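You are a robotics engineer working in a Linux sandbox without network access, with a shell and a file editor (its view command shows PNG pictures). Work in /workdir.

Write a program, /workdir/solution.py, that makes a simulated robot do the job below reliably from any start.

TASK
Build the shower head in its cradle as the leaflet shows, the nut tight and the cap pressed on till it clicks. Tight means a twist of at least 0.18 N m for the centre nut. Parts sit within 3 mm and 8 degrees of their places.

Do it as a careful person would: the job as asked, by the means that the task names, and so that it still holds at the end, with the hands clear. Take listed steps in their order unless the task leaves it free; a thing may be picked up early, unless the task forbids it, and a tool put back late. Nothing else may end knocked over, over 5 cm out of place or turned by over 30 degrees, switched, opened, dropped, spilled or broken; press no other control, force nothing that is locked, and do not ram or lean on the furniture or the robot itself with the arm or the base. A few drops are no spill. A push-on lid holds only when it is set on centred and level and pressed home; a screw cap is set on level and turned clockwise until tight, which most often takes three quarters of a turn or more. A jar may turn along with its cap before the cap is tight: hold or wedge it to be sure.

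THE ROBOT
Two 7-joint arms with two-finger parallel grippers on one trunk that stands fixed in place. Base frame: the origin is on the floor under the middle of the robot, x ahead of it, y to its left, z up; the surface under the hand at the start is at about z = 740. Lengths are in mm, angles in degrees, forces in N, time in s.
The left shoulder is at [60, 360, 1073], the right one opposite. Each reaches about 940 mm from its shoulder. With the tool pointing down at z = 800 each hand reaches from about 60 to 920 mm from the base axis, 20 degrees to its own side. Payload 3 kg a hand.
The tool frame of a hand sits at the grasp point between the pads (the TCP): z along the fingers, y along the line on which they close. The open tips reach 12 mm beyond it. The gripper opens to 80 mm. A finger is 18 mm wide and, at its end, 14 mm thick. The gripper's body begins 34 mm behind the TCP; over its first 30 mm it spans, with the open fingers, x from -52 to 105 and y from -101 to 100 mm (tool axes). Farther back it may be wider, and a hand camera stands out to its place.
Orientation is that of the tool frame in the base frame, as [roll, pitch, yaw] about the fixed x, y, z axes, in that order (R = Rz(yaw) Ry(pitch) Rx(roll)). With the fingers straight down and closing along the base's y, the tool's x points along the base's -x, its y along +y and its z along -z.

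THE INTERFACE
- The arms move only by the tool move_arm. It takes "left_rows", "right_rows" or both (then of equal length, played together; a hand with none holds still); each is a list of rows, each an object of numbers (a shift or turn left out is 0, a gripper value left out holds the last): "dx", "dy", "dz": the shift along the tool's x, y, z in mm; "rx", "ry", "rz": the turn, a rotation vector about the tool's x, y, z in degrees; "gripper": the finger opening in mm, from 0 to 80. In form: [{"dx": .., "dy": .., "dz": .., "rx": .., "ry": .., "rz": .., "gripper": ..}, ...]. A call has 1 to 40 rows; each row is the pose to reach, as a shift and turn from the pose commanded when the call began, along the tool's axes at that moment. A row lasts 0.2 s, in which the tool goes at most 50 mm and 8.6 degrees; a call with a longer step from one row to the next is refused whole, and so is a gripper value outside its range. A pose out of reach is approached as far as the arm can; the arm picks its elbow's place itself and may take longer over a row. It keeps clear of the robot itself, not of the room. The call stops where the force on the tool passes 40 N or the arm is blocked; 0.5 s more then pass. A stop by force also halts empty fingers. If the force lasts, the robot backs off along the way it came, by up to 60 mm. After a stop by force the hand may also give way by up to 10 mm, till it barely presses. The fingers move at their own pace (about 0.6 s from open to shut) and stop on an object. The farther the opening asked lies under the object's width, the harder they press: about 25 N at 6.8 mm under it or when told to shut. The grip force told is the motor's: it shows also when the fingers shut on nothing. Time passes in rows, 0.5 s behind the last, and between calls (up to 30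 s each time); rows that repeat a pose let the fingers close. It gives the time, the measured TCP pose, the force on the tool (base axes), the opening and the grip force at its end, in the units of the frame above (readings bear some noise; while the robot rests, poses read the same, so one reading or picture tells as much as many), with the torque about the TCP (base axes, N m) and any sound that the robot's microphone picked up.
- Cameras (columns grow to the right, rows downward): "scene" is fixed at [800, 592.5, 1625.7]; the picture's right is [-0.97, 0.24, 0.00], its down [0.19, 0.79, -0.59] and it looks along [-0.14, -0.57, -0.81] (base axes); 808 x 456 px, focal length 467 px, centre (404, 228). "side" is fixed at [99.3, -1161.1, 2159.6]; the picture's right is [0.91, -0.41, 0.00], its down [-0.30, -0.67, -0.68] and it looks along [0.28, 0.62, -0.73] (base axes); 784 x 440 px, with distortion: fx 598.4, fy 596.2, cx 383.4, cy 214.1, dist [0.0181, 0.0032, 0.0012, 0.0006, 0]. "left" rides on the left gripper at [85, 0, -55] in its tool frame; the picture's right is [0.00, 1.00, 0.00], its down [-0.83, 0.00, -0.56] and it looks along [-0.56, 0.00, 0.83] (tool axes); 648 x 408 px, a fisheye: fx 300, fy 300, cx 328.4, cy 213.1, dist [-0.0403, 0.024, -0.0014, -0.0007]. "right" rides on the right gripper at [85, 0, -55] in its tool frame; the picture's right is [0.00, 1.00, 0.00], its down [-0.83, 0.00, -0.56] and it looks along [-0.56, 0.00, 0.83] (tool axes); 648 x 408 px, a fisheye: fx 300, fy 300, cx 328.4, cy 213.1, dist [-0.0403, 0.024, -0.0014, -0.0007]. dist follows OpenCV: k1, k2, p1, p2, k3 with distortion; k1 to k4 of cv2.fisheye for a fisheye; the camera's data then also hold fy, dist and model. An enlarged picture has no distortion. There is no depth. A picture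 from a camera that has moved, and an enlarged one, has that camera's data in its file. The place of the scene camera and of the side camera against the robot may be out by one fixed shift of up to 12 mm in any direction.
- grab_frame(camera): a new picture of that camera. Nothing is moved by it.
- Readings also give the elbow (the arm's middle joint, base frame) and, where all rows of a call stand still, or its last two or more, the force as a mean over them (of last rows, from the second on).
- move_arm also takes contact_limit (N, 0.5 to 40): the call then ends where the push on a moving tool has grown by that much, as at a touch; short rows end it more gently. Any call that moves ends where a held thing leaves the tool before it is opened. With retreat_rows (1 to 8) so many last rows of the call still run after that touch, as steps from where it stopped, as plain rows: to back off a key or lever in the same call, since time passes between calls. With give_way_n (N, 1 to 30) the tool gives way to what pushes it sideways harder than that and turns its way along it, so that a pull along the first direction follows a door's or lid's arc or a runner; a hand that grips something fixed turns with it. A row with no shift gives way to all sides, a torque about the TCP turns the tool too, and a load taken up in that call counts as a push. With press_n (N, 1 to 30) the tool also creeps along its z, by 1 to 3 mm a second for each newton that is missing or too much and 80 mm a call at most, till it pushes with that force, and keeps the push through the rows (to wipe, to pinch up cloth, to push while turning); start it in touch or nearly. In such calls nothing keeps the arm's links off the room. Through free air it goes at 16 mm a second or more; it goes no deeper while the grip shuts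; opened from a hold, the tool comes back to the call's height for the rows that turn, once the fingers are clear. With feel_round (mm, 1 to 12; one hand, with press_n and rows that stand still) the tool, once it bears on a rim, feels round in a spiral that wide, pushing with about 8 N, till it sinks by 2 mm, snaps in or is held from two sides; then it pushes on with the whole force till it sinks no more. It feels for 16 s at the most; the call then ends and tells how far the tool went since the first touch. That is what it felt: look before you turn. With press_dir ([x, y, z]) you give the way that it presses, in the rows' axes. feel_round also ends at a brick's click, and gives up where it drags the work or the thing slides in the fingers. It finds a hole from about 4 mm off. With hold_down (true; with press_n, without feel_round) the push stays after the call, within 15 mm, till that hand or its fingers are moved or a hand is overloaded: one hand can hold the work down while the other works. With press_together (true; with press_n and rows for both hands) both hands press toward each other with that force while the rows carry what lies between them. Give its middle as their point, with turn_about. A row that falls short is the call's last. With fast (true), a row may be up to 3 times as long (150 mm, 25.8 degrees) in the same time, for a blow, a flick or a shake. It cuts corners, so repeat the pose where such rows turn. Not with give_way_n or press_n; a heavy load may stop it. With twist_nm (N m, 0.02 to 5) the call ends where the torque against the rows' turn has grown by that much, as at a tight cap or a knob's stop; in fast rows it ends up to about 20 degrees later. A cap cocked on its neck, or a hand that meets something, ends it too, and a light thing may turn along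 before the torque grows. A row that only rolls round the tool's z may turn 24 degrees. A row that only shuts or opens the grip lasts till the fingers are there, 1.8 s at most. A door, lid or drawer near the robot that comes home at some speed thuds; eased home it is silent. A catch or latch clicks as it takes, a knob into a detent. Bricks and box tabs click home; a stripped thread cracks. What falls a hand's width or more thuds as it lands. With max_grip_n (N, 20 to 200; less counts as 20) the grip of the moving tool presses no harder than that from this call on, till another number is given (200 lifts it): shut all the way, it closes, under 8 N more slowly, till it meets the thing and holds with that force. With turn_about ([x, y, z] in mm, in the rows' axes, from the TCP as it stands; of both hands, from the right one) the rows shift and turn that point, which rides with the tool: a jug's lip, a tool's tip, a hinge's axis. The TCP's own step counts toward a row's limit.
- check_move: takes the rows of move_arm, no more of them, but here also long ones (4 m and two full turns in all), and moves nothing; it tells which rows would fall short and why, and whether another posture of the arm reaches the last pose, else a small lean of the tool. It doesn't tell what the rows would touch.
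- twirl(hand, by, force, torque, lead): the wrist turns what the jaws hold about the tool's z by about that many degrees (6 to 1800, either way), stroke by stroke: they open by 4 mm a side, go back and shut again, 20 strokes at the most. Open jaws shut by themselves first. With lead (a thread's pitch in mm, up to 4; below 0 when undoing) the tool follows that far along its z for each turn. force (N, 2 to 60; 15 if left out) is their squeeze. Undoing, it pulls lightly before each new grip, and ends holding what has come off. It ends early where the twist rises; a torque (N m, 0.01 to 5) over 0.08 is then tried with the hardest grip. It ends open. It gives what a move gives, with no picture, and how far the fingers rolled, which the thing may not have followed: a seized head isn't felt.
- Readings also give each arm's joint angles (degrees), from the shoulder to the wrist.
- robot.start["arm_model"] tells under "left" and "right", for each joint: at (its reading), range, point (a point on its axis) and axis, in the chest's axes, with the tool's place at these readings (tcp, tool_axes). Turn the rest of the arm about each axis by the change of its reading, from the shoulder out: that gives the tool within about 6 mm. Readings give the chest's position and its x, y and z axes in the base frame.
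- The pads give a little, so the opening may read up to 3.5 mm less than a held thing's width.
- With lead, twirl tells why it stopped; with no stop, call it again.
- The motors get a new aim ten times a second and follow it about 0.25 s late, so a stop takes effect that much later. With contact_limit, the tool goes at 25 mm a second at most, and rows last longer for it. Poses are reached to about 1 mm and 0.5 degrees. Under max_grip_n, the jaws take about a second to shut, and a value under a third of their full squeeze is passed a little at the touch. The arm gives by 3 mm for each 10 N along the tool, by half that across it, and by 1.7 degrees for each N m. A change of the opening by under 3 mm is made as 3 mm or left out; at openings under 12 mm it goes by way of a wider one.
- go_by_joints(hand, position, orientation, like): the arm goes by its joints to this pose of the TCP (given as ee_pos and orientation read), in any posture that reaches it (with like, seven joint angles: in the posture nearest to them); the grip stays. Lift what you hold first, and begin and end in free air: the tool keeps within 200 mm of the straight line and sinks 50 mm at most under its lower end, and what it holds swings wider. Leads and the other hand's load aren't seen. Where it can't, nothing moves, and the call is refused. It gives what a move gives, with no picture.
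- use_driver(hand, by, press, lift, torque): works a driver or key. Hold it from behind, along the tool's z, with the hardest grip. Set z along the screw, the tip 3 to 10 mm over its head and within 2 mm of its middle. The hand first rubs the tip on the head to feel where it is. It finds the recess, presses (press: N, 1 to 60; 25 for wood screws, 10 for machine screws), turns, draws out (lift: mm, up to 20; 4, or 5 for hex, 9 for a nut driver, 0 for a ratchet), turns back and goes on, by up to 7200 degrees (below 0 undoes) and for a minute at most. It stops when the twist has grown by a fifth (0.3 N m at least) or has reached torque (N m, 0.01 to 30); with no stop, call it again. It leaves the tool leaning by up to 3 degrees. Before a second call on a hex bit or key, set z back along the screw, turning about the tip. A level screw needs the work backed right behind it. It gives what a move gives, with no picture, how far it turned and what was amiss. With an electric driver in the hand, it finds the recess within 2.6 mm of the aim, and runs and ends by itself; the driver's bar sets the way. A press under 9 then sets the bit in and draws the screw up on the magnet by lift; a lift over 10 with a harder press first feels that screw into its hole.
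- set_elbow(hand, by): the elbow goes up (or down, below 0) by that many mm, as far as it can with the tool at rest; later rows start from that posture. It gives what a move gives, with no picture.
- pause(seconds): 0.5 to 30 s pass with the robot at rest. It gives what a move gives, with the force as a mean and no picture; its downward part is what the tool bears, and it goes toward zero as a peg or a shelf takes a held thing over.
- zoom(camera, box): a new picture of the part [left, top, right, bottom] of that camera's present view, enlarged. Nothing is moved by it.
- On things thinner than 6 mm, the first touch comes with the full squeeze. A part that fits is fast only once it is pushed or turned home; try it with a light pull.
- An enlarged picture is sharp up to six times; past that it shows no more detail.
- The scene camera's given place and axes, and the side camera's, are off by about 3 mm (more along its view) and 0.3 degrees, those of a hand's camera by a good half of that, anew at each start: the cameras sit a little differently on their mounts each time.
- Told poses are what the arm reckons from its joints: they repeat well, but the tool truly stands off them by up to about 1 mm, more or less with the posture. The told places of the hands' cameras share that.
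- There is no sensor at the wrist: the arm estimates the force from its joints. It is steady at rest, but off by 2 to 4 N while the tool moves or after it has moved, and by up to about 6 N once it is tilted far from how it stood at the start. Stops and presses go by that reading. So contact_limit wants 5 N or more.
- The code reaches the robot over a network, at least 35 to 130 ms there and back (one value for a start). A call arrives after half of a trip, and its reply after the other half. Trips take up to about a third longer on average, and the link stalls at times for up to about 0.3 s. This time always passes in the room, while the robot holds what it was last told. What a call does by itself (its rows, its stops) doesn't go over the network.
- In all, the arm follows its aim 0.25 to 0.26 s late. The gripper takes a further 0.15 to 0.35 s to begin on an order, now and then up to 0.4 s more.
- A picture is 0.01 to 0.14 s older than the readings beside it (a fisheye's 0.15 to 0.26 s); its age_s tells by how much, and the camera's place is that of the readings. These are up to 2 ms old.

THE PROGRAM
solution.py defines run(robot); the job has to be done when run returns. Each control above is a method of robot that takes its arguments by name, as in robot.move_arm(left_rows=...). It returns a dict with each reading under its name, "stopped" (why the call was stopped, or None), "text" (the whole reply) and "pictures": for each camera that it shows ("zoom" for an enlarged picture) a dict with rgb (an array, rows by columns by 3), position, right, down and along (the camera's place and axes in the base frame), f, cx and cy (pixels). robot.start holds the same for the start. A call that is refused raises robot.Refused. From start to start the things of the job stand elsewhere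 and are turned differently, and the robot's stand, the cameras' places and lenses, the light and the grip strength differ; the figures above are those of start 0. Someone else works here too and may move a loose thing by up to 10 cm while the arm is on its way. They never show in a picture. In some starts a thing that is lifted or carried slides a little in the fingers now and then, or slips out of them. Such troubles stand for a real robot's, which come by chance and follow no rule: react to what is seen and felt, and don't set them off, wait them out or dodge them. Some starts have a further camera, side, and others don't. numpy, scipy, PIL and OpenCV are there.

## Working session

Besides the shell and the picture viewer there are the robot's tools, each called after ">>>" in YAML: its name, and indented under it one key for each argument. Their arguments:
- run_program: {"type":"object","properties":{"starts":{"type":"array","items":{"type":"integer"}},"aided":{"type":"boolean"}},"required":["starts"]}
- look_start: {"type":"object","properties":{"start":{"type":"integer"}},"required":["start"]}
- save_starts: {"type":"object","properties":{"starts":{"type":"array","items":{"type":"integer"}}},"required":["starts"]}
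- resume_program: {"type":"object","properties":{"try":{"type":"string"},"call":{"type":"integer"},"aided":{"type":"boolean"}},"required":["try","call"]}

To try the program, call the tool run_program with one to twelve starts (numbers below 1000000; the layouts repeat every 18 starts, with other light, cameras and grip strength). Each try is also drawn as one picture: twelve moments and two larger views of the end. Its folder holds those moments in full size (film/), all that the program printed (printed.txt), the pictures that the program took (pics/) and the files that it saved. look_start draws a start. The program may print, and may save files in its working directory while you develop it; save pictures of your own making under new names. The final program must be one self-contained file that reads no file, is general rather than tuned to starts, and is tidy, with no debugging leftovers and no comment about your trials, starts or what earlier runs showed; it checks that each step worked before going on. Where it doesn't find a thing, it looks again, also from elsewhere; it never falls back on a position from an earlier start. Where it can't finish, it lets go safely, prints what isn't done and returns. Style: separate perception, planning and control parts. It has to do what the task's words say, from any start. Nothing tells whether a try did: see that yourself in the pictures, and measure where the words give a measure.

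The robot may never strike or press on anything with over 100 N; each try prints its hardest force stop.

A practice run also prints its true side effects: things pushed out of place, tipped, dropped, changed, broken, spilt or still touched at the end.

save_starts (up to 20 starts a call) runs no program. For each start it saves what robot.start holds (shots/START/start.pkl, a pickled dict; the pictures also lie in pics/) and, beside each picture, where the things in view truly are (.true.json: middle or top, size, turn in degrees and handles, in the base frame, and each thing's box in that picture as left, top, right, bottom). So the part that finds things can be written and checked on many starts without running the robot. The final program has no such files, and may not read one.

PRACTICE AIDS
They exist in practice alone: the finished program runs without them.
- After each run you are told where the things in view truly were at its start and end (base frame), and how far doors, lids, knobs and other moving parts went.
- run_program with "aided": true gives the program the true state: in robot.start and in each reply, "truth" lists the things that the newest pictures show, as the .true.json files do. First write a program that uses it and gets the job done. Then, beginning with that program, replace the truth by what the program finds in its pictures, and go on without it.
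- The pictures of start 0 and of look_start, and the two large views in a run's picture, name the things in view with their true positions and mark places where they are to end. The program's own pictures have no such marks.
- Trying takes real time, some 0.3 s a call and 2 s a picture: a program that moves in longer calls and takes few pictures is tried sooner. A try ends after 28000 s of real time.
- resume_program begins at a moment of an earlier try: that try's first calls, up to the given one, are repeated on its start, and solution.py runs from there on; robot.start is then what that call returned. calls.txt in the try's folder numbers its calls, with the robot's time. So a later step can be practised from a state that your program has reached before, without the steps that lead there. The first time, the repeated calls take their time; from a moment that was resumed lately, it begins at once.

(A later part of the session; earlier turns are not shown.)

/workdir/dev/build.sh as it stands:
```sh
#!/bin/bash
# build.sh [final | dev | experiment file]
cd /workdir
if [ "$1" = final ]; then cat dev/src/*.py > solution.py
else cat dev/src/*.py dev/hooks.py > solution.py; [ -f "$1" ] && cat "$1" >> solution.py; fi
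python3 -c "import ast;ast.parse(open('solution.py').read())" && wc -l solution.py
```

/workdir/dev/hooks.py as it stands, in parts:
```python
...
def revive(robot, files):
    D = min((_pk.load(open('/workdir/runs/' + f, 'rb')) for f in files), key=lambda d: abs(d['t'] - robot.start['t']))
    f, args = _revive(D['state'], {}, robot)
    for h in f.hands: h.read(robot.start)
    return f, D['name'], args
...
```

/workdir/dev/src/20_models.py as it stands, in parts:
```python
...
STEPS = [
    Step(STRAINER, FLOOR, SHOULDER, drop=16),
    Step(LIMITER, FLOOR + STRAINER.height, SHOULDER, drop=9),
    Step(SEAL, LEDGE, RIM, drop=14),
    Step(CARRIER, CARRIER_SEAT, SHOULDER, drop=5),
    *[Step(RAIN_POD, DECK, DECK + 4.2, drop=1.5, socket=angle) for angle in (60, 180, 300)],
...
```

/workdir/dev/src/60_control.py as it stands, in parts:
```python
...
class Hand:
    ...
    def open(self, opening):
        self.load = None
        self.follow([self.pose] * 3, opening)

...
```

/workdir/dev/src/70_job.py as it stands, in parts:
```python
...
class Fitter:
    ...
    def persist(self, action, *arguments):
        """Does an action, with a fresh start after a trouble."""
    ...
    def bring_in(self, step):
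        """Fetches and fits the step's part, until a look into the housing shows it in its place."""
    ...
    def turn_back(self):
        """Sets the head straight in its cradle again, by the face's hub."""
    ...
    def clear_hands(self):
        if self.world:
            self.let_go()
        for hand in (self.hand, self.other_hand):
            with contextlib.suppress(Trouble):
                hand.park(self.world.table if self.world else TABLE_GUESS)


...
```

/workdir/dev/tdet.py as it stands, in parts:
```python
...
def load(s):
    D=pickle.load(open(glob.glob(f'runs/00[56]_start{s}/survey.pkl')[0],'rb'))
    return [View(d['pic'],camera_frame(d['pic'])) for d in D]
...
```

```bash
cd /workdir; cat dev/hooks.py; ls runs | tail -30; for r in 037_start305 037_start310 037_start311 037_start312 037_start313 034_start302 034_start303 034_start308; do ls runs/$r/states | grep turn_back; done
```

```text
# ================= DEV ONLY =================
import pickle as _pk, os as _os, sys as _sys, traceback as _tb
np.set_printoptions(precision=2, suppress=True, linewidth=200)
_LOG = open('log.txt', 'w')
def log(*a):
    print(*a, file=_LOG); _LOG.flush()
_STD = ('t:', 'left_', 'right_', 'chest', 'left joints', 'right joints')
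_SEEN = {}
def _truth(s):
    T = s.truth
    if isinstance(T, dict): T = [t for v in T.values() for t in (v['things'] if isinstance(v, dict) and 'things' in v else v if isinstance(v, list) else [])]
    for t in T:
        if not isinstance(t, dict) or 'centre' not in t: continue
        key = (t['name'], *t['centre'], t.get('yaw'), t.get('tilt'))
        if key not in _SEEN:
            _SEEN[key] = 1; log('   TRUE #%d %s %s yaw %s tilt %s' % (s.n, t['name'], t['centre'], t.get('yaw'), t.get('tilt')))
class _Proxy:
    def __init__(s, robot):
        s._r = robot; s.start = robot.start; s.Refused = robot.Refused; s.n = 0; s.truth = {}; s.last = robot.start; s.t = 0
    def __getattr__(s, name):
        f = getattr(s._r, name)
        def call(**kw):
            s.n += 1
            try: r = f(**kw)
            except s.Refused as e:
                log('#%d %s REFUSED %s' % (s.n, name, e)); raise
            if 'truth' in r: s.truth = r['truth']; _truth(s)
            if name in ('zoom', 'grab_frame'): return r
            s.last = r; s.t = r.get('t', s.t)
            h = kw.get('hand') or ('left' if 'left_rows' in kw else 'right')
            rows = kw.get(h + '_rows')
            o = {k: v for k, v in kw.items() if not k.endswith('_rows') and k != 'hand'}
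            extra = ' | '.join(l for l in r['text'].split('\n') if not l.startswith(_STD))
            oth = r.get(('left' if h == 'right' else 'right') + '_wrist_force', [0])
            if np.abs(oth).max() > 8: extra += ' OTHER F%s' % oth
            if name == 'check_move':
                if 'fall short' in extra: log('#%d check %s' % (s.n, extra))
                return r
            log('#%d t=%s %s %s n=%s g=%s %s -> %s %s F%s T%s w=%s gf=%s J%s %s' % (s.n, r.get('t'), h[0].upper(), name if name != 'move_arm' else '', len(rows) if rows else '', rows[-1].get('gripper', '') if rows else '', o or '',
                r.get(h + '_ee_pos'), r.get(h + '_orientation'), r.get(h + '_wrist_force'), r.get(h + '_wrist_torque'), r.get(h + '_gripper_width'), r.get(h + '_grasp_force'), str([round(a) for a in r.get(h + '_joint angles', [])]).replace(' ', ''), extra))
            return r
        return call
_PROXY = [None]; _FITS = []
_solve = EdgeFit.solve
def _solve_logged(self):
    f = _solve(self); n = _PROXY[0].n if _PROXY[0] else 0; k = len(_FITS); _FITS.append(1)
    m = self.thing.model
    log('   fit%d #%d %s %s tilt %.1f yaw %.1f sup %.2f n %d (moved %s)' % (k, n, m.name, f.pose[:3, 3], tilt_of(f.pose), yaw_of(f.pose), f.support, f.count, f.pose[:3, 3] - self.thing.pose[:3, 3]))
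    _os.makedirs('fits', exist_ok=True)
    im = (255 * (self.view.rgb[..., ::-1] / 255.) ** 0.7).astype(np.uint8).copy()
    if f.count:
        for u in self.view.project(apply(f.pose, self.points)):
            cv2.circle(im, (int(u[0] * 16), int(u[1] * 16)), 14, (0, 255, 0) if f.support > .55 else (0, 0, 255), -1, cv2.LINE_AA, 4)
    im = cv2.rotate(im, cv2.ROTATE_180).copy()
    cv2.putText(im, '%d #%d %s %.2f' % (k, n, m.name, f.support), (5, 22), 0, .7, (0, 255, 255), 2)
    cv2.imwrite('fits/%03d.jpg' % k, im)
    return f
EdgeFit.solve = _solve_logged
def _desc(a):
    if isinstance(a, Step): return a.model.name + ('' if a.socket is None else str(a.socket))
    if isinstance(a, Model): return a.name
    if isinstance(a, Thing): return '%s@%s tilt %.1f yaw %.1f' % (a.model.name, a.pose[:3, 3], tilt_of(a.pose), yaw_of(a.pose))
    if isinstance(a, Grasp): return 'grasp(%s %s yaw %.0f lean %.0f open %.0f cost %.1f)' % (_desc(a.part), 'L' if a.arm.side > 0 else 'R', a.arm.yaw(a.tool), -np.degrees(np.arcsin(a.local[2, 0])), a.opening, a.cost)
    if isinstance(a, np.ndarray) and a.shape == (4, 4): return '%s yaw %.1f' % (a[:3, 3], yaw_of(a))
    if isinstance(a, np.ndarray) and a.shape == (3,): return str(a)
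    if isinstance(a, (World, TopView, Hand)) or callable(a): return ''
    return str(a)
def _wrap(cls, name, after=None):
    f = cls.__dict__[name]
    if isinstance(f, staticmethod): return
    def g(self, *a, **k):
        log('>> %s %s  [call %d]' % (name, ' '.join(_desc(x) for x in a), _PROXY[0].n))
        try: r = f(self, *a, **k)
        except Trouble as e:
            log('!! TROUBLE in %s: %s' % (name, e)); raise
        if r is not None: log('<< %s %s' % (name, _desc(r)))
        if after: after(self, *a)
        return r
    setattr(cls, name, g)
_NS = [0]
def _after_update(w, tv):
    log('   loose', [(t.model.name[:9], *np.round(t.middle).astype(int).tolist()) for t in w.loose])
    COL = np.array([(90,60,30),(255,255,255),(0,0,0),(0,255,0),(255,120,0),(0,0,255),(0,200,200),(0,130,255),(110,150,190)], float)
    sh, seen = tv.layer(7); im = (np.stack(list(sh.values()), -1)[..., :9] @ COL * seen[..., None]).astype(np.uint8)
    im[w.fixtures > 10] = im[w.fixtures > 10] * .5 + [60, 0, 60]; im[w.fixtures == 10] = (20, 70, 130)
    for x in w.things(): cv2.circle(im, tuple(int(v) for v in ((x.middle[:2] - AREA_CORNER) / 2)[::-1]), int(x.model.radius / 2 + 3), (255, 0, 255), 1)
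    cv2.imwrite('survey%d.png' % _NS[0], im[::-1, ::-1]); _NS[0] += 1
if 'Fitter' in globals():
    for _n in [n for n, f in vars(Fitter).items() if callable(f) and n not in ('__init__', 'use', 'build', 'check_load', 'measure_load', 'persist', 'look_down', 'recover')]: _wrap(Fitter, _n)
    _wrap(Fitter, 'measure_load', lambda s: log('   load', s.hand.load.pose[:3, 3], turn_vector(np.diag([-1., 1, -1]) @ s.hand.load.pose[:3, :3] @ turn([0, 0, -yaw_of(pose(rotation=np.diag([-1., 1, -1])) @ s.hand.load.pose)]))))
    _wrap(World, 'update', _after_update)
    _wrap(Lookout, 'find_world', lambda s: log('   offsets', [h.offset for h in s.hands], [h.mount[:3, 3] for h in s.hands]))
_OBJ = {('m', m.name): m for m in [HOUSING, *(s.model for s in STEPS)]}
_OBJ.update({('s', i): s for i, s in enumerate(STEPS)})
def _plain(o, memo):
    """objects as dicts, so that no class has to be importable"""
    if id(o) in memo: return {'@ref': memo[id(o)]}
    if isinstance(o, _Proxy): return {'@robot': 1}
    if isinstance(o, (Model, Step)): return {'@obj': next(k for k, v in _OBJ.items() if v is o)}
    if isinstance(o, (Hand, Fitter, Lookout, World, Thing, Arm, Grasp, Release, Sweep)):
        memo[id(o)] = n = len(memo)
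        return {'@cls': type(o).__name__, '@id': n, '@d': {k: _plain(v, memo) for k, v in vars(o).items() if k != 'reply'}}
    if isinstance(o, list): return [_plain(v, memo) for v in o]
    return o
def _revive(o, memo, robot):
    if isinstance(o, list): return [_revive(v, memo, robot) for v in o]
    if isinstance(o, dict):
        if '@ref' in o: return memo[o['@ref']]
        if '@robot' in o: return robot
        if '@obj' in o: return _OBJ[o['@obj']]
        if '@cls' in o:
            memo[o['@id']] = x = object.__new__(globals()[o['@cls']])
            for k, v in o['@d'].items(): setattr(x, k, _revive(v, memo, robot))
            return x
    return o
def _dumping(name):
    f = getattr(Fitter, name)
    def g(self, *a):
        _os.makedirs('states', exist_ok=True); memo = {}
        _pk.dump(dict(t=_PROXY[0].t, name=name, state=_plain([self, list(a)], memo)), open('states/%d_%s.pkl' % (_PROXY[0].n, name), 'wb'))
        return f(self, *a)
    setattr(Fitter, name, g)
for _n in ('bring_in', 'retrieve', 'run_nut_down', 'tighten_nut', 'turn_back', 'press_cap'): _dumping(_n)
def revive(robot, files):
    D = min((_pk.load(open('/workdir/runs/' + f, 'rb')) for f in files), key=lambda d: abs(d['t'] - robot.start['t']))
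    f, args = _revive(D['state'], {}, robot)
    for h in f.hands: h.read(robot.start)
    return f, D['name'], args
_main = globals().get('run')
def run(robot):
    _PROXY[0] = p = _Proxy(robot)
    try:
        (globals().get('experiment') or _main)(p)
    except Exception:
        log(_tb.format_exc()); raise
030_start211
030_start212
030_start213
030_start215
031_start212
032_start211
033_start213
034_start300
034_start301
034_start302
034_start303
034_start304
034_start305
034_start306
034_start307
034_start308
035_start114
036_start114
037_start305
037_start309
037_start310
037_start311
037_start312
037_start313
038_start303129
038_start424739
038_start736604
038_start816295
038_start876844
038_start939846
553_turn_back.pkl
517_turn_back.pkl
624_turn_back.pkl
512_turn_back.pkl
534_turn_back.pkl
527_turn_back.pkl
704_turn_back.pkl
521_turn_back.pkl
```

```bash
cd /workdir; cat > dev/e11.py <<'EOF'
FILES = ['037_start305/states/553_turn_back.pkl', '037_start310/states/517_turn_back.pkl', '037_start311/states/624_turn_back.pkl',
         '037_start312/states/512_turn_back.pkl', '037_start313/states/534_turn_back.pkl', '034_start302/states/527_turn_back.pkl',
         '034_start303/states/704_turn_back.pkl', '034_start308/states/521_turn_back.pkl']
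def experiment(robot):
    f, name, args = revive(robot, FILES)
    try:
        f.turn_back()
    except Trouble as e:
        print('TROUBLE', e); f.clear_hands()
    f.steps_done += 1
    f.bring_in(STEPS[f.steps_done]); f.persist(f.press_cap)
    f.clear_hands()
EOF
dev/build.sh dev/e11.py; python3 dev/yawline.py runs/037_start3{05,10,11,12,13} runs/034_start30{2,3,8}; for r in 037_start305 037_start310 037_start311 037_start312; do n=$(ls runs/$r/states | grep turn_back | cut -d_ -f1); grep -E "^ *$((n-1))\b|^ *$n\b" runs/$r/calls.txt | cut -c1-150; python3 -c "
import pickle;print(pickle.load(open('runs/$r/states/${n}_turn_back.pkl','rb'))['t'])"; done
```

```text
2336 solution.py
037_start305 pod60 h+0 c+0 | face h+0 c+0 | nut h+0 c+0 f+1 | tight h-2 c-1 f-1 | turn_ h-3 c-3 f-2 | press h-3 c-3 f-2 | end h-3 c-3 f-2  maxerr housing 1.4 world 2.7
037_start310 pod60 h+0 c+0 | face h+0 c+0 | nut h+0 c+0 f+0 | tight h-1 c-1 f+0 | turn_ h-2 c-2 f-2 | press h-2 c-2 f-2 | end h-2 c-2 f-2  maxerr housing 1.4 world 2.3
037_start311 pod60 h+0 c+0 | face h+0 c+0 | nut h+0 c+0 f+0 | tight h-2 c-2 f-2 | turn_ h-3 c-3 f-3 | press h-3 c-3 f-3 | end h-3 c-3 f-3  maxerr housing 1.3 world 3.7
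037_start312 pod60 h+0 c+0 | face h+0 c+0 | nut h+0 c+0 f+0 | tight h-1 c-1 f-1 | turn_ h-2 c-2 f-2 | press h-2 c-2 f-2 | end h-2 c-2 f-2  maxerr housing 1.2 world 2.3
037_start313 pod60 h+0 c+0 | face h+0 c+0 | nut h+0 c+0 f+0 | tight h+0 c-1 f-1 | turn_ h-2 c-2 f-2 | press h-2 c-2 f-2 | end h-2 c-2 f-2  maxerr housing 2.1 world 2.9
034_start302 pod60 h+0 c+0 | face h+0 c+0 | nut h+0 c+0 f+0 | tight h-2 c-2 f-2 | turn_ h-3 c-3 f-3 | press h-3 c-3 f-3 | end h-3 c-3 f-3  maxerr housing 1.1 world 3.5
034_start303 pod60 h+0 c+0 | face h+0 c+0 | nut h+0 c+0 f+0 | tight h-2 c-2 f-2 | turn_ h-2 c-2 f-3 | press h-2 c-2 f-3 | end h-2 c-2 f-3  maxerr housing 1.4 world 3.0
034_start308 pod60 h+0 c+0 | face h+0 c+0 | nut h+0 c+0 f+0 | tight h+0 c+0 f-1 | turn_ h-3 c-3 f-3 | press h-3 c-3 f-3 | end h-3 c-3 f-3  maxerr housing 1.6 world 3.5
552 993.8 s move_arm
553 993.9 s zoom
993.8
516 900.1 s move_arm
517 900.2 s zoom
900.1
623 1134.0 s move_arm
624 1134.1 s zoom
1134.0
511 931.4 s move_arm
512 931.5 s zoom
931.4
```

>>> resume_program:
  try: "037_start311"
  call: 623
  aided: true

```text
start 311: the program ran to its end; ended at 1200 s after 36 calls; force stops 0; side effects: none; picture: runs/039_start311/film.png
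truly, at the start (base frame, mm): white strainer middle [619.0, -380.0, 744.0], turned 51.0 degrees; flow limiter middle [502.0, -338.0, 744.0], turned -59.0 degrees; rubber seal middle [585.0, 195.0, 753.0], turned -90.0 degrees; pod carrier middle [781.0, 185.0, 757.0], turned -70.0 degrees; rain pod middle [580.0, -313.0, 750.0], turned 44.0 degrees; mist pod middle [572.0, -111.0, 750.0], turned -14.0 degrees; rain pod middle [452.0, -139.0, 750.0], turned -26.0 degrees; mist pod middle [428.0, -1.0, 750.0], turned 149.0 degrees; rain pod middle [687.0, -477.0, 750.0], turned 74.0 degrees; mist pod middle [852.0, -37.0, 750.0], turned -38.0 degrees; pulse turbine middle [776.0, -87.0, 745.0], turned -20.0 degrees; spray face middle [829.0, -368.0, 750.0], turned -18.0 degrees; centre nut middle [770.0, 346.0, 746.0], turned 137.0 degrees; trim cap middle [677.0, 440.0, 748.0], turned -103.0 degrees; shower housing middle [650.0, 0.0, 796.0], turned -90.0 degrees
truly, at the end (base frame, mm): white strainer middle [650.0, 0.0, 793.0], turned 91.0 degrees; flow limiter middle [650.0, 1.0, 802.0], turned -30.0 degrees; rubber seal middle [649.0, 0.0, 804.0], turned -74.0 degrees; pod carrier middle [650.0, 0.0, 814.0], turned -91.0 degrees; rain pod middle [604.0, 1.0, 821.0], turned 70.0 degrees; mist pod middle [695.0, 0.0, 821.0], turned -36.0 degrees; rain pod middle [672.0, -40.0, 821.0], turned -27.0 degrees; mist pod middle [627.0, 40.0, 821.0], turned 140.0 degrees; rain pod middle [673.0, 40.0, 821.0], turned 116.0 degrees; mist pod middle [626.0, -39.0, 821.0], turned -10.0 degrees; pulse turbine middle [649.0, 0.0, 816.0], turned -70.0 degrees; spray face middle [650.0, 1.0, 825.0], turned -31.0 degrees; centre nut middle [650.0, 1.0, 841.0], turned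 -136.0 degrees; trim cap middle [650.0, 1.0, 844.0], turned -144.0 degrees
```

>>> resume_program:
  try: "034_start302"
  call: 526
  aided: true

```text
start 302: the program ran to its end; ended at 1087 s after 35 calls; force stops 0; side effects: none; picture: runs/040_start302/film.png
truly, at the start (base frame, mm): white strainer middle [474.0, 78.0, 744.0], turned 1.0 degrees; flow limiter middle [411.0, 39.0, 744.0], turned -79.0 degrees; rubber seal middle [585.0, 295.0, 753.0], turned -90.0 degrees; pod carrier middle [765.0, 295.0, 757.0], turned -90.0 degrees; rain pod middle [648.0, -20.0, 750.0], turned 115.0 degrees; mist pod middle [565.0, -62.0, 750.0], turned 112.0 degrees; rain pod middle [586.0, -138.0, 750.0], turned 117.0 degrees; mist pod middle [579.0, -199.0, 750.0], turned -111.0 degrees; rain pod middle [653.0, -275.0, 750.0], turned 96.0 degrees; mist pod middle [477.0, -224.0, 750.0], turned -57.0 degrees; pulse turbine middle [658.0, -127.0, 745.0], turned 37.0 degrees; spray face middle [796.0, -156.0, 755.0], turned 95.0 degrees; centre nut middle [704.0, 425.0, 746.0], turned -167.0 degrees; trim cap middle [813.0, 461.0, 748.0], turned -125.0 degrees; shower housing middle [650.0, 100.0, 796.0], turned -90.0 degrees
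truly, at the end (base frame, mm): white strainer middle [649.0, 100.0, 793.0], turned -25.0 degrees; flow limiter middle [650.0, 99.0, 802.0], turned -58.0 degrees; rubber seal middle [650.0, 99.0, 804.0], turned -65.0 degrees; pod carrier middle [650.0, 98.0, 814.0], turned -90.0 degrees; rain pod middle [672.0, 59.0, 821.0], turned 152.0 degrees; mist pod middle [627.0, 59.0, 821.0], turned 117.0 degrees; rain pod middle [604.0, 99.0, 821.0], turned 120.0 degrees; mist pod middle [627.0, 139.0, 821.0], turned -83.0 degrees; rain pod middle [673.0, 138.0, 821.0], turned 121.0 degrees; mist pod middle [695.0, 99.0, 821.0], turned -42.0 degrees; pulse turbine middle [650.0, 98.0, 816.0], turned 67.0 degrees; spray face middle [650.0, 100.0, 825.0], turned 90.0 degrees; centre nut middle [650.0, 99.0, 841.0], turned -79.0 degrees; trim cap middle [650.0, 99.0, 843.0], turned -148.0 degrees
```

```bash
cd /workdir; for r in 039_start311 040_start302; do grep -vE "^ +TRUE.*(strainer|limiter|seal|pod |turbine)" runs/$r/log.txt | cut -c1-230 | head -60; echo; done
```

```text
>> turn_back   [call 0]
>> head_turn   [call 0]
   TRUE #1 spray face [650.0, 1.0, 825.0] yaw -33.0 tilt 0
   TRUE #1 centre nut [650.0, 1.0, 841.0] yaw -138.0 tilt 0
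   TRUE #1 trim cap [677.0, 440.0, 748.0] yaw -103.0 tilt 0
   TRUE #1 shower housing [650.0, 1.0, 796.0] yaw -93.0 tilt 0
   TRUE #1 leaflet [1007.0, -30.0, 873.0] yaw -90.0 tilt 0
#1 t=1136.9 L  n=9 g=80.0  -> [662.5, 16.7, 914.4] [-179.9, 0.2, 43.9] F[-2.5, -0.8, 0.5] T[0.01, -0.22, 0.04] w=79.9 gf=0.1 J[-5,45,44,90,-34,60,-88] 
   fit0 #2 spray face [650.25   0.25 815.71] tilt 0.0 yaw -3.2 sup 0.79 n 437 (moved [0.1  0.83 0.23])
   fit1 #2 spray face [650.25   0.25 815.7 ] tilt 0.0 yaw -3.2 sup 0.80 n 435 (moved [0.1  0.83 0.22])
   fit2 #2 spray face [650.29   0.25 815.59] tilt 0.0 yaw 28.2 sup 0.52 n 435 (moved [0.14 0.83 0.11])
   fit3 #2 spray face [650.26   0.25 815.71] tilt 0.0 yaw 56.8 sup 0.79 n 435 (moved [0.1  0.83 0.23])
<< head_turn 3.1998634344135937
>> surround spray face@[650.25   0.25 815.48] tilt 0.0 yaw -3.2 -63.19986343441359  [call 2]
#3 t=1142.2 L  n=16 g=48.0  -> [650.6, 1.0, 864.0] [179.8, 0.2, 116.6] F[1.0, 1.5, 2.6] T[-0.16, 0.22, 0.18] w=47.7 gf=0.0 J[7,43,29,92,-25,51,-18] 
#4 t=1144.3 L  n=8 g= {'contact_limit': 7.0} -> [651.0, 1.1, 839.2] [-179.8, -0.2, 116.6] F[-0.2, 0.6, 2.9] T[-0.03, -0.06, 0.22] w=47.7 gf=0.0 J[8,46,28,92,-26,50,-17] 
#5 t=1146.2 L  n=2 g=0.0 {'max_grip_n': 60.0} -> [650.9, 1.1, 839.2] [-179.8, -0.2, 116.6] F[0.2, 0.9, 2.7] T[-0.14, 0.19, 0.06] w=37.4 gf=33.4 J[8,46,28,92,-26,50,-17] 
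#6 t=1146.9 L  n=1 g=  -> [650.9, 1.1, 839.2] [-179.8, -0.2, 116.6] F[-0.4, 0.5, 2.8] T[0.06, -0.21, 0.43] w=37.4 gf=33.2 J[8,46,28,92,-26,50,-17] 
   TRUE #7 spray face [650.0, 1.0, 825.0] yaw -31.0 tilt 0
   TRUE #7 centre nut [650.0, 1.0, 841.0] yaw -136.0 tilt 0
   TRUE #7 shower housing [650.0, 1.0, 796.0] yaw -91.0 tilt 0
#7 t=1147.9 L  n=2 g=  -> [650.8, 1.1, 839.0] [-180.0, 0.1, 120.7] F[0.4, 0.1, 2.3] T[0.04, -0.09, -0.11] w=37.4 gf=32.6 J[8,45,27,92,-26,49,-14] 
#8 t=1149.4 L  n=3 g=42.0  -> [650.8, 1.1, 839.0] [-180.0, 0.1, 120.7] F[0.2, 0.0, 2.4] T[0.0, 0.01, 0.07] w=42.2 gf=0.2 J[8,45,27,92,-26,49,-14] 
#9 t=1150.8 L  n=4 g=  -> [650.4, 1.2, 864.3] [-180.0, 0.1, 120.7] F[-1.2, -0.5, 1.3] T[-0.01, 0.07, -0.03] w=42.2 gf=0.1 J[7,43,30,92,-26,51,-13] 
>> head_turn   [call 9]
#10 t=1153.2 L  n=9 g=80.0  -> [636.7, 14.6, 914.4] [-179.8, 0.0, 123.5] F[1.1, 0.1, 1.5] T[0.05, 0.26, 0.03] w=79.9 gf=0.0 J[4,36,31,97,-22,54,-12] 
   fit4 #11 spray face [650.92   0.46 816.  ] tilt 0.0 yaw -1.1 sup 0.74 n 441 (moved [0.68 0.22 0.52])
   fit5 #11 spray face [650.92   0.46 816.  ] tilt 0.0 yaw -1.1 sup 0.74 n 441 (moved [0.68 0.21 0.52])
   fit6 #11 spray face [650.93   0.5  815.92] tilt 0.0 yaw 30.2 sup 0.50 n 441 (moved [0.68 0.26 0.44])
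   fit7 #11 spray face [650.91   0.46 816.01] tilt 0.0 yaw 58.9 sup 0.75 n 438 (moved [0.66 0.21 0.53])
<< head_turn 1.1413943240079618
>> bring_in trim cap  [call 11]
>> gather   [call 11]
>> choose trim cap  [call 11]
<< choose grasp(trim cap@[676.   438.   740.48] tilt 0.0 yaw 0.0 L yaw -36 lean -0 open 48 cost -0.8)
>> take grasp(trim cap@[676.   438.   740.48] tilt 0.0 yaw 0.0 L yaw -36 lean -0 open 48 cost -0.8)   [call 11]
#12 t=1161.2 L  n=28 g=48.0  -> [675.2, 439.4, 818.2] [-180.0, -0.1, 143.9] F[1.1, 0.0, 2.5] T[-0.04, 0.04, 0.01] w=48.1 gf=0.2 J[-26,36,19,111,-19,37,-31] 
   fit8 #13 trim cap [677.92 439.59 740.81] tilt 0.0 yaw 0.0 sup 0.75 n 169 (moved [1.92 1.59 0.33])
   fit9 #13 trim cap [677.92 439.59 740.8 ] tilt 0.0 yaw 0.0 sup 0.75 n 169 (moved [1.92 1.59 0.32])
#14 t=1162.7 L  n=3 g=  -> [678.1, 440.1, 785.0] [-180.0, -0.1, 143.9] F[0.3, -2.2, 1.8] T[0.12, 0.03, -0.04] w=48.1 gf=0.0 J[-25,40,18,109,-20,34,-30] 
#15 t=1165.0 L  n=9 g= {'contact_limit': 7.0} -> [678.1, 440.3, 757.0] [180.0, -0.1, 144.4] F[-0.9, 0.4, 1.4] T[-0.14, -0.03, 0.01] w=48.1 gf=0.0 J[-24,43,16,108,-21,32,-29] 
   TRUE #16 trim cap [678.0, 440.0, 748.0] yaw -103.0 tilt 0
#16 t=1166.7 L  n=2 g=0.0 {'max_grip_n': 30.0} -> [678.1, 440.3, 757.0] [180.0, -0.1, 144.4] F[-1.0, 0.7, 1.3] T[-0.16, -0.04, 0.01] w=37.0 gf=32.9 J[-24,43,16,108,-21,32,-29] 
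#17 t=1167.4 L  n=1 g=  -> [678.1, 440.3, 757.0] [180.0, -0.1, 144.4] F[-1.1, 0.6, 1.2] T[-0.16, -0.05, 0.01] w=37.0 gf=32.5 J[-24,43,16,108,-21,32,-29] 
   TRUE #18 trim cap [678.0, 440.0, 763.0] yaw -103.0 tilt 0
#18 t=1168.6 L  n=3 g=  -> [678.0, 440.7, 771.3] [180.0, -0.1, 144.4] F[-0.8, 1.2, 0.3] T[-0.16, 0.0, -0.03] w=37.0 gf=33.0 J[-24,41,17,108,-20,33,-30] 
<< take grasp(trim cap@[677.92 439.59 740.81] tilt 0.0 yaw 0.0 L yaw -36 lean -0 open 48 cost -0.8)
>> insert trim cap  [call 18]
   TRUE #19 trim cap [649.0, 0.0, 867.0] yaw -144.0 tilt 0
#19 t=1175.5 L  n=31 g=  -> [649.6, 0.3, 875.9] [179.7, -0.2, 103.9] F[-1.9, 1.2, 1.2] T[-0.2, -0.21, -0.03] w=37.0 gf=32.6 J[6,42,31,92,-26,52,-30] 
>> measure_load   [call 19]
   fit10 #20 trim cap [649.8    0.3  860.58] tilt 0.7 yaw -40.5 sup 0.86 n 136 (moved [0.24 0.62 0.87])
<< measure_load True
   load [ 0.63  0.39 15.31] [-0.05  0.48 -0.  ]
>> sighted_seat trim cap  [call 20]
   fit11 #21 centre nut [650.81   0.4  836.  ] tilt 0.1 yaw 0.0 sup 0.91 n 58 (moved [0.26 0.65 0.55])
<< sighted_seat [650.81   0.4  835.83] yaw -0.5
>> lower_onto [650.81   0.4  835.83] yaw -40.5 trim cap 2  [call 21]
   TRUE #22 trim cap [651.0, 1.0, 867.0] yaw -144.0 tilt 1
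#22 t=1176.5 L  n=1 g=  -> [651.1, 0.8, 875.8] [-179.9, 0.6, 103.9] F[-1.4, 0.5, 1.9] T[-0.16, -0.16, -0.01] w=37.0 gf=32.9 J[5,43,31,92,-26,52,-30] 

>> turn_back   [call 0]
>> head_turn   [call 0]
   TRUE #1 spray face [650.0, 100.0, 825.0] yaw 87.0 tilt 0
   TRUE #1 centre nut [650.0, 99.0, 841.0] yaw -82.0 tilt 0
   TRUE #1 trim cap [813.0, 461.0, 748.0] yaw -125.0 tilt 0
   TRUE #1 shower housing [650.0, 99.0, 796.0] yaw -93.0 tilt 0
   TRUE #1 leaflet [999.0, 70.0, 873.0] yaw -91.0 tilt 0
#1 t=1024.0 L  n=9 g=80.0  -> [666.3, 114.0, 916.8] [-179.8, 0.2, 41.3] F[0.1, 3.5, 1.1] T[-0.44, 0.0, 0.11] w=79.8 gf=0.0 J[-25,45,56,100,-42,60,-92] 
   fit0 #2 spray face [649.84  99.9  815.87] tilt 0.0 yaw -3.4 sup 0.79 n 434 (moved [-0.26 -1.81  0.48])
   fit1 #2 spray face [649.84  99.9  815.87] tilt 0.0 yaw -3.4 sup 0.79 n 434 (moved [-0.27 -1.81  0.48])
   fit2 #2 spray face [649.86  99.9  815.72] tilt 0.1 yaw 25.5 sup 0.53 n 441 (moved [-0.24 -1.81  0.32])
   fit3 #2 spray face [649.82  99.88 815.85] tilt 0.0 yaw 56.6 sup 0.79 n 433 (moved [-0.29 -1.84  0.45])
<< head_turn 3.406511607954556
>> surround spray face@[649.84  99.9  815.4 ] tilt 0.0 yaw -3.4 -63.406511607954556  [call 2]
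#3 t=1029.4 L  n=16 g=48.0  -> [649.6, 99.0, 863.0] [-179.9, 0.3, 116.3] F[2.2, 2.8, 1.0] T[-0.25, 0.17, 0.1] w=47.6 gf=0.1 J[-13,41,41,104,-35,48,-19] 
#4 t=1031.5 L  n=8 g= {'contact_limit': 7.0} -> [650.7, 98.6, 838.6] [179.8, -0.3, 116.8] F[0.4, 1.9, 1.2] T[-0.13, 0.08, 0.14] w=47.6 gf=0.0 J[-11,43,39,103,-36,47,-17] 
#5 t=1033.4 L  n=2 g=0.0 {'max_grip_n': 60.0} -> [650.5, 98.5, 838.6] [179.6, -0.3, 116.9] F[-0.1, 1.6, 1.4] T[0.07, -0.28, 0.28] w=37.3 gf=43.3 J[-11,43,39,103,-37,47,-17] 
   TRUE #6 spray face [650.0, 100.0, 825.0] yaw 86.0 tilt 0
#6 t=1034.1 L  n=1 g=  -> [650.5, 98.5, 838.6] [179.6, -0.3, 116.9] F[0.3, 0.9, 1.8] T[0.14, -0.23, 0.24] w=37.3 gf=43.1 J[-11,43,39,103,-37,47,-17] 
   TRUE #7 spray face [650.0, 100.0, 825.0] yaw 90.0 tilt 0
   TRUE #7 centre nut [650.0, 99.0, 841.0] yaw -79.0 tilt 0
   TRUE #7 shower housing [650.0, 99.0, 796.0] yaw -90.0 tilt 0
#7 t=1035.1 L  n=2 g=  -> [650.5, 98.5, 838.5] [179.7, -0.2, 120.9] F[-1.2, 3.0, 1.3] T[-0.14, -0.24, 0.13] w=37.3 gf=43.6 J[-11,43,38,104,-36,47,-13] 
#8 t=1036.6 L  n=3 g=42.0  -> [650.5, 98.5, 838.6] [179.7, -0.2, 120.9] F[-0.8, 2.3, 0.9] T[-0.21, 0.06, 0.15] w=42.1 gf=0.1 J[-11,43,38,104,-36,47,-13] 
#9 t=1038.0 L  n=4 g=  -> [651.3, 99.1, 863.6] [179.7, -0.2, 120.9] F[-1.7, 1.6, 0.7] T[-0.1, -0.19, 0.12] w=42.1 gf=0.0 J[-13,41,41,104,-35,49,-14] 
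>> head_turn   [call 9]
#10 t=1040.4 L  n=9 g=80.0  -> [638.1, 118.0, 916.6] [-179.9, -0.1, 121.3] F[-0.1, 1.2, 1.3] T[0.0, 0.0, 0.16] w=80.0 gf=0.0 J[-18,33,45,108,-29,52,-17] 
   fit4 #11 spray face [649.73 100.21 816.12] tilt 0.0 yaw -0.2 sup 0.76 n 440 (moved [-0.11  0.3   0.72])
   fit5 #11 spray face [649.73 100.21 816.12] tilt 0.0 yaw -0.2 sup 0.75 n 442 (moved [-0.11  0.3   0.72])
   fit6 #11 spray face [649.76 100.23 815.98] tilt 0.0 yaw 31.0 sup 0.50 n 444 (moved [-0.08  0.33  0.58])
   fit7 #11 spray face [649.74 100.2  816.1 ] tilt 0.0 yaw 59.8 sup 0.75 n 440 (moved [-0.1   0.29  0.7 ])
<< head_turn 0.2019928568886762
>> bring_in trim cap  [call 11]
>> gather   [call 11]
>> choose trim cap  [call 11]
<< choose grasp(trim cap@[812.  460.  740.4] tilt 0.0 yaw 0.0 L yaw -36 lean -0 open 48 cost 0.1)
>> take grasp(trim cap@[812.  460.  740.4] tilt 0.0 yaw 0.0 L yaw -36 lean -0 open 48 cost 0.1)   [call 11]
#12 t=1047.8 L  n=26 g=48.0  -> [812.4, 458.8, 815.3] [-179.7, 0.0, 143.9] F[-0.3, 2.0, 2.6] T[0.07, -0.02, 0.16] w=48.1 gf=0.1 J[-26,61,29,67,-29,59,-31] 
   fit8 #13 trim cap [813.19 460.74 740.66] tilt 0.1 yaw 0.0 sup 0.78 n 170 (moved [1.19 0.74 0.26])
   fit9 #13 trim cap [813.21 460.73 740.64] tilt 0.1 yaw 0.0 sup 0.79 n 169 (moved [1.21 0.73 0.24])
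#14 t=1049.3 L  n=3 g=  -> [813.7, 459.9, 783.7] [179.8, 0.1, 143.9] F[1.7, 1.7, 0.2] T[-0.12, 0.16, 0.0] w=48.1 gf=0.0 J[-25,65,27,66,-30,56,-31] 
#15 t=1051.7 L  n=9 g= {'contact_limit': 7.0} -> [813.5, 460.4, 756.4] [180.0, -0.3, 144.2] F[1.9, 1.9, 0.5] T[-0.01, 0.15, 0.04] w=48.1 gf=0.1 J[-24,68,26,63,-30,56,-31] 
#16 t=1053.4 L  n=2 g=0.0 {'max_grip_n': 30.0} -> [813.5, 460.3, 756.3] [180.0, -0.3, 144.2] F[2.1, 2.2, 0.7] T[-0.04, 0.17, 0.04] w=37.3 gf=28.9 J[-24,68,26,63,-30,56,-31] 
#17 t=1054.2 L  n=1 g=  -> [813.4, 460.3, 756.3] [180.0, -0.3, 144.2] F[2.0, 2.0, 0.7] T[-0.02, 0.16, 0.03] w=37.3 gf=28.9 J[-24,68,26,63,-30,56,-31] 
   TRUE #18 trim cap [813.0, 460.0, 763.0] yaw -125.0 tilt 0
#18 t=1055.3 L  n=3 g=  -> [813.3, 460.1, 771.0] [-179.9, -0.3, 144.2] F[-0.2, 1.4, 0.2] T[-0.01, -0.05, 0.06] w=37.3 gf=29.0 J[-24,66,27,64,-30,56,-31] 
<< take grasp(trim cap@[813.19 460.74 740.66] tilt 0.1 yaw 0.0 L yaw -36 lean -0 open 48 cost 0.1)
>> insert trim cap  [call 18]
   TRUE #19 trim cap [650.0, 100.0, 868.0] yaw -150.0 tilt 0
#19 t=1061.8 L  n=29 g=  -> [650.5, 99.3, 876.0] [179.9, -0.1, 109.5] F[-0.2, 2.3, 0.7] T[-0.15, -0.06, 0.08] w=36.8 gf=26.2 J[-15,40,44,104,-35,50,-25] 
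>> measure_load   [call 19]
   fit10 #20 trim cap [650.09 100.71 860.79] tilt 0.4 yaw -34.7 sup 0.88 n 133 (moved [0.11 0.97 0.53])
<< measure_load True
   load [ 0.6  -0.01 15.93] [ 0.01  0.26 -0.  ]
>> sighted_seat trim cap  [call 20]
   fit11 #21 centre nut [649.51  99.72 835.94] tilt 0.1 yaw 0.0 sup 0.95 n 59 (moved [-0.36  0.19  0.1 ])
<< sighted_seat [649.51  99.72 835.3 ] yaw 0.1
>> lower_onto [649.51  99.72 835.3 ] yaw -32.9 trim cap 2  [call 21]
   TRUE #22 trim cap [650.0, 99.0, 866.0] yaw -148.0 tilt 1
#22 t=1062.8 L  n=1 g=  -> [649.6, 99.0, 875.0] [179.7, 0.3, 111.0] F[2.1, 1.4, 1.2] T[0.02, 0.18, 0.07] w=36.8 gf=27.2 J[-15,40,43,104,-35,50,-24] 
```

>>> resume_program:
  try: "034_start308"
  call: 520
  aided: true

```text
start 308: the program ran to its end; ended at 1129 s after 35 calls; force stops 0; side effects: none; picture: runs/041_start308/film.png
truly, at the start (base frame, mm): white strainer middle [446.0, 104.0, 744.0], turned -146.0 degrees; flow limiter middle [474.0, -266.0, 744.0], turned 49.0 degrees; rubber seal middle [585.0, 245.0, 753.0], turned -90.0 degrees; pod carrier middle [629.0, 433.0, 747.0], turned -12.0 degrees; rain pod middle [623.0, -64.0, 750.0], turned 2.0 degrees; mist pod middle [380.0, -64.0, 750.0], turned -56.0 degrees; rain pod middle [517.0, -16.0, 750.0], turned -180.0 degrees; mist pod middle [799.0, 35.0, 750.0], turned 22.0 degrees; rain pod middle [536.0, -92.0, 750.0], turned 87.0 degrees; mist pod middle [732.0, -63.0, 750.0], turned -167.0 degrees; pulse turbine middle [802.0, -60.0, 745.0], turned 177.0 degrees; spray face middle [677.0, -332.0, 750.0], turned 154.0 degrees; centre nut middle [532.0, 30.0, 746.0], turned 10.0 degrees; trim cap middle [760.0, 338.0, 748.0], turned 2.0 degrees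; shower housing middle [650.0, 50.0, 796.0], turned -90.0 degrees
truly, at the end (base frame, mm): white strainer middle [650.0, 50.0, 793.0], turned -141.0 degrees; flow limiter middle [650.0, 49.0, 802.0], turned 69.0 degrees; rubber seal middle [650.0, 49.0, 804.0], turned -68.0 degrees; pod carrier middle [650.0, 49.0, 814.0], turned -30.0 degrees; rain pod middle [673.0, 9.0, 821.0], turned 52.0 degrees; mist pod middle [695.0, 49.0, 821.0], turned -65.0 degrees; rain pod middle [604.0, 48.0, 821.0], turned -156.0 degrees; mist pod middle [627.0, 9.0, 821.0], turned 95.0 degrees; rain pod middle [673.0, 88.0, 821.0], turned 95.0 degrees; mist pod middle [627.0, 88.0, 821.0], turned -168.0 degrees; pulse turbine middle [650.0, 49.0, 816.0], turned -146.0 degrees; spray face middle [650.0, 49.0, 825.0], turned 150.0 degrees; centre nut middle [650.0, 49.0, 841.0], turned 169.0 degrees; trim cap middle [650.0, 50.0, 844.0], turned -23.0 degrees
```

>>> resume_program:
  try: "037_start313"
  call: 533
  aided: true

```text
start 313: the program ran to its end; ended at 1022 s after 36 calls; force stops 0; side effects: none; picture: runs/042_start313/film.png
truly, at the start (base frame, mm): white strainer middle [519.0, -63.0, 744.0], turned 106.0 degrees; flow limiter middle [791.0, -48.0, 744.0], turned -75.0 degrees; rubber seal middle [585.0, 195.0, 753.0], turned -90.0 degrees; pod carrier middle [765.0, 195.0, 757.0], turned -90.0 degrees; rain pod middle [597.0, -330.0, 750.0], turned -120.0 degrees; mist pod middle [637.0, -261.0, 750.0], turned -117.0 degrees; rain pod middle [534.0, -210.0, 750.0], turned 138.0 degrees; mist pod middle [518.0, -459.0, 750.0], turned -165.0 degrees; rain pod middle [442.0, -6.0, 750.0], turned 60.0 degrees; mist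 pod middle [474.0, -334.0, 750.0], turned 177.0 degrees; pulse turbine middle [389.0, -204.0, 745.0], turned 75.0 degrees; spray face middle [756.0, -471.0, 750.0], turned 63.0 degrees; centre nut middle [569.0, 392.0, 746.0], turned 65.0 degrees; trim cap middle [837.0, 405.0, 748.0], turned 64.0 degrees; shower housing middle [650.0, 0.0, 796.0], turned -90.0 degrees
truly, at the end (base frame, mm): white strainer middle [650.0, 0.0, 793.0], turned 123.0 degrees; flow limiter middle [650.0, 1.0, 802.0], turned -96.0 degrees; rubber seal middle [649.0, 0.0, 804.0], turned -73.0 degrees; pod carrier middle [649.0, 0.0, 814.0], turned -90.0 degrees; rain pod middle [672.0, 40.0, 821.0], turned -89.0 degrees; mist pod middle [626.0, -39.0, 821.0], turned -103.0 degrees; rain pod middle [603.0, 0.0, 821.0], turned 152.0 degrees; mist pod middle [695.0, 0.0, 821.0], turned -125.0 degrees; rain pod middle [672.0, -40.0, 821.0], turned 42.0 degrees; mist pod middle [627.0, 40.0, 821.0], turned -164.0 degrees; pulse turbine middle [649.0, 0.0, 816.0], turned 63.0 degrees; spray face middle [650.0, 1.0, 825.0], turned 90.0 degrees; centre nut middle [650.0, 1.0, 841.0], turned 146.0 degrees; trim cap middle [650.0, 1.0, 843.0], turned 30.0 degrees
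```

>>> resume_program:
  try: "037_start310"
  call: 516
  aided: true

```text
start 310: the program ran to its end; ended at 975 s after 40 calls; force stops 0; side effects: none; picture: runs/043_start310/film.png
truly, at the start (base frame, mm): white strainer middle [482.0, -38.0, 744.0], turned 130.0 degrees; flow limiter middle [490.0, -136.0, 744.0], turned 71.0 degrees; rubber seal middle [585.0, 95.0, 753.0], turned -90.0 degrees; pod carrier middle [765.0, 95.0, 757.0], turned -90.0 degrees; rain pod middle [812.0, -67.0, 750.0], turned -172.0 degrees; mist pod middle [409.0, -145.0, 750.0], turned 60.0 degrees; rain pod middle [543.0, -336.0, 750.0], turned -9.0 degrees; mist pod middle [668.0, -344.0, 750.0], turned 104.0 degrees; rain pod middle [596.0, -295.0, 750.0], turned -92.0 degrees; mist pod middle [569.0, -474.0, 750.0], turned -162.0 degrees; pulse turbine middle [742.0, -482.0, 745.0], turned -177.0 degrees; spray face middle [820.0, -436.0, 755.0], turned -154.0 degrees; centre nut middle [628.0, 327.0, 746.0], turned 142.0 degrees; trim cap middle [760.0, -13.0, 748.0], turned -2.0 degrees; shower housing middle [650.0, -100.0, 796.0], turned -90.0 degrees
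truly, at the end (base frame, mm): white strainer middle [650.0, -100.0, 793.0], turned 90.0 degrees; flow limiter middle [650.0, -99.0, 802.0], turned 80.0 degrees; rubber seal middle [650.0, -99.0, 804.0], turned -78.0 degrees; pod carrier middle [650.0, -100.0, 814.0], turned -90.0 degrees; rain pod middle [673.0, -139.0, 821.0], turned 97.0 degrees; mist pod middle [627.0, -140.0, 821.0], turned 49.0 degrees; rain pod middle [672.0, -60.0, 821.0], turned 16.0 degrees; mist pod middle [626.0, -60.0, 821.0], turned 124.0 degrees; rain pod middle [603.0, -100.0, 821.0], turned -77.0 degrees; mist pod middle [695.0, -99.0, 821.0], turned -125.0 degrees; pulse turbine middle [649.0, -100.0, 816.0], turned -153.0 degrees; spray face middle [650.0, -99.0, 825.0], turned -149.0 degrees; centre nut middle [650.0, -99.0, 841.0], turned -137.0 degrees; trim cap middle [650.0, -99.0, 844.0], turned -115.0 degrees
```

```bash
cd /workdir; dev/build.sh final; awk 'length>120' solution.py | wc -l; python3 -m pyflakes solution.py 2>&1 | head; cp solution.py dev/old/solution_044.py; cp -r dev/src dev/old/src_044; grep -nE "open\(|pickle|truth|imwrite|log\(" solution.py | grep -v "hand.open\|def open" | head
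```

```text
2187 solution.py
0
python3.13: No module named pyflakes
475:            weights = np.log(25 / np.arange(1, 25))
562:    red, green, blue = np.moveaxis(np.log(cv2.GaussianBlur(rgb.astype(np.float32), (0, 0), 0.8) + 6), -1, 0)
```

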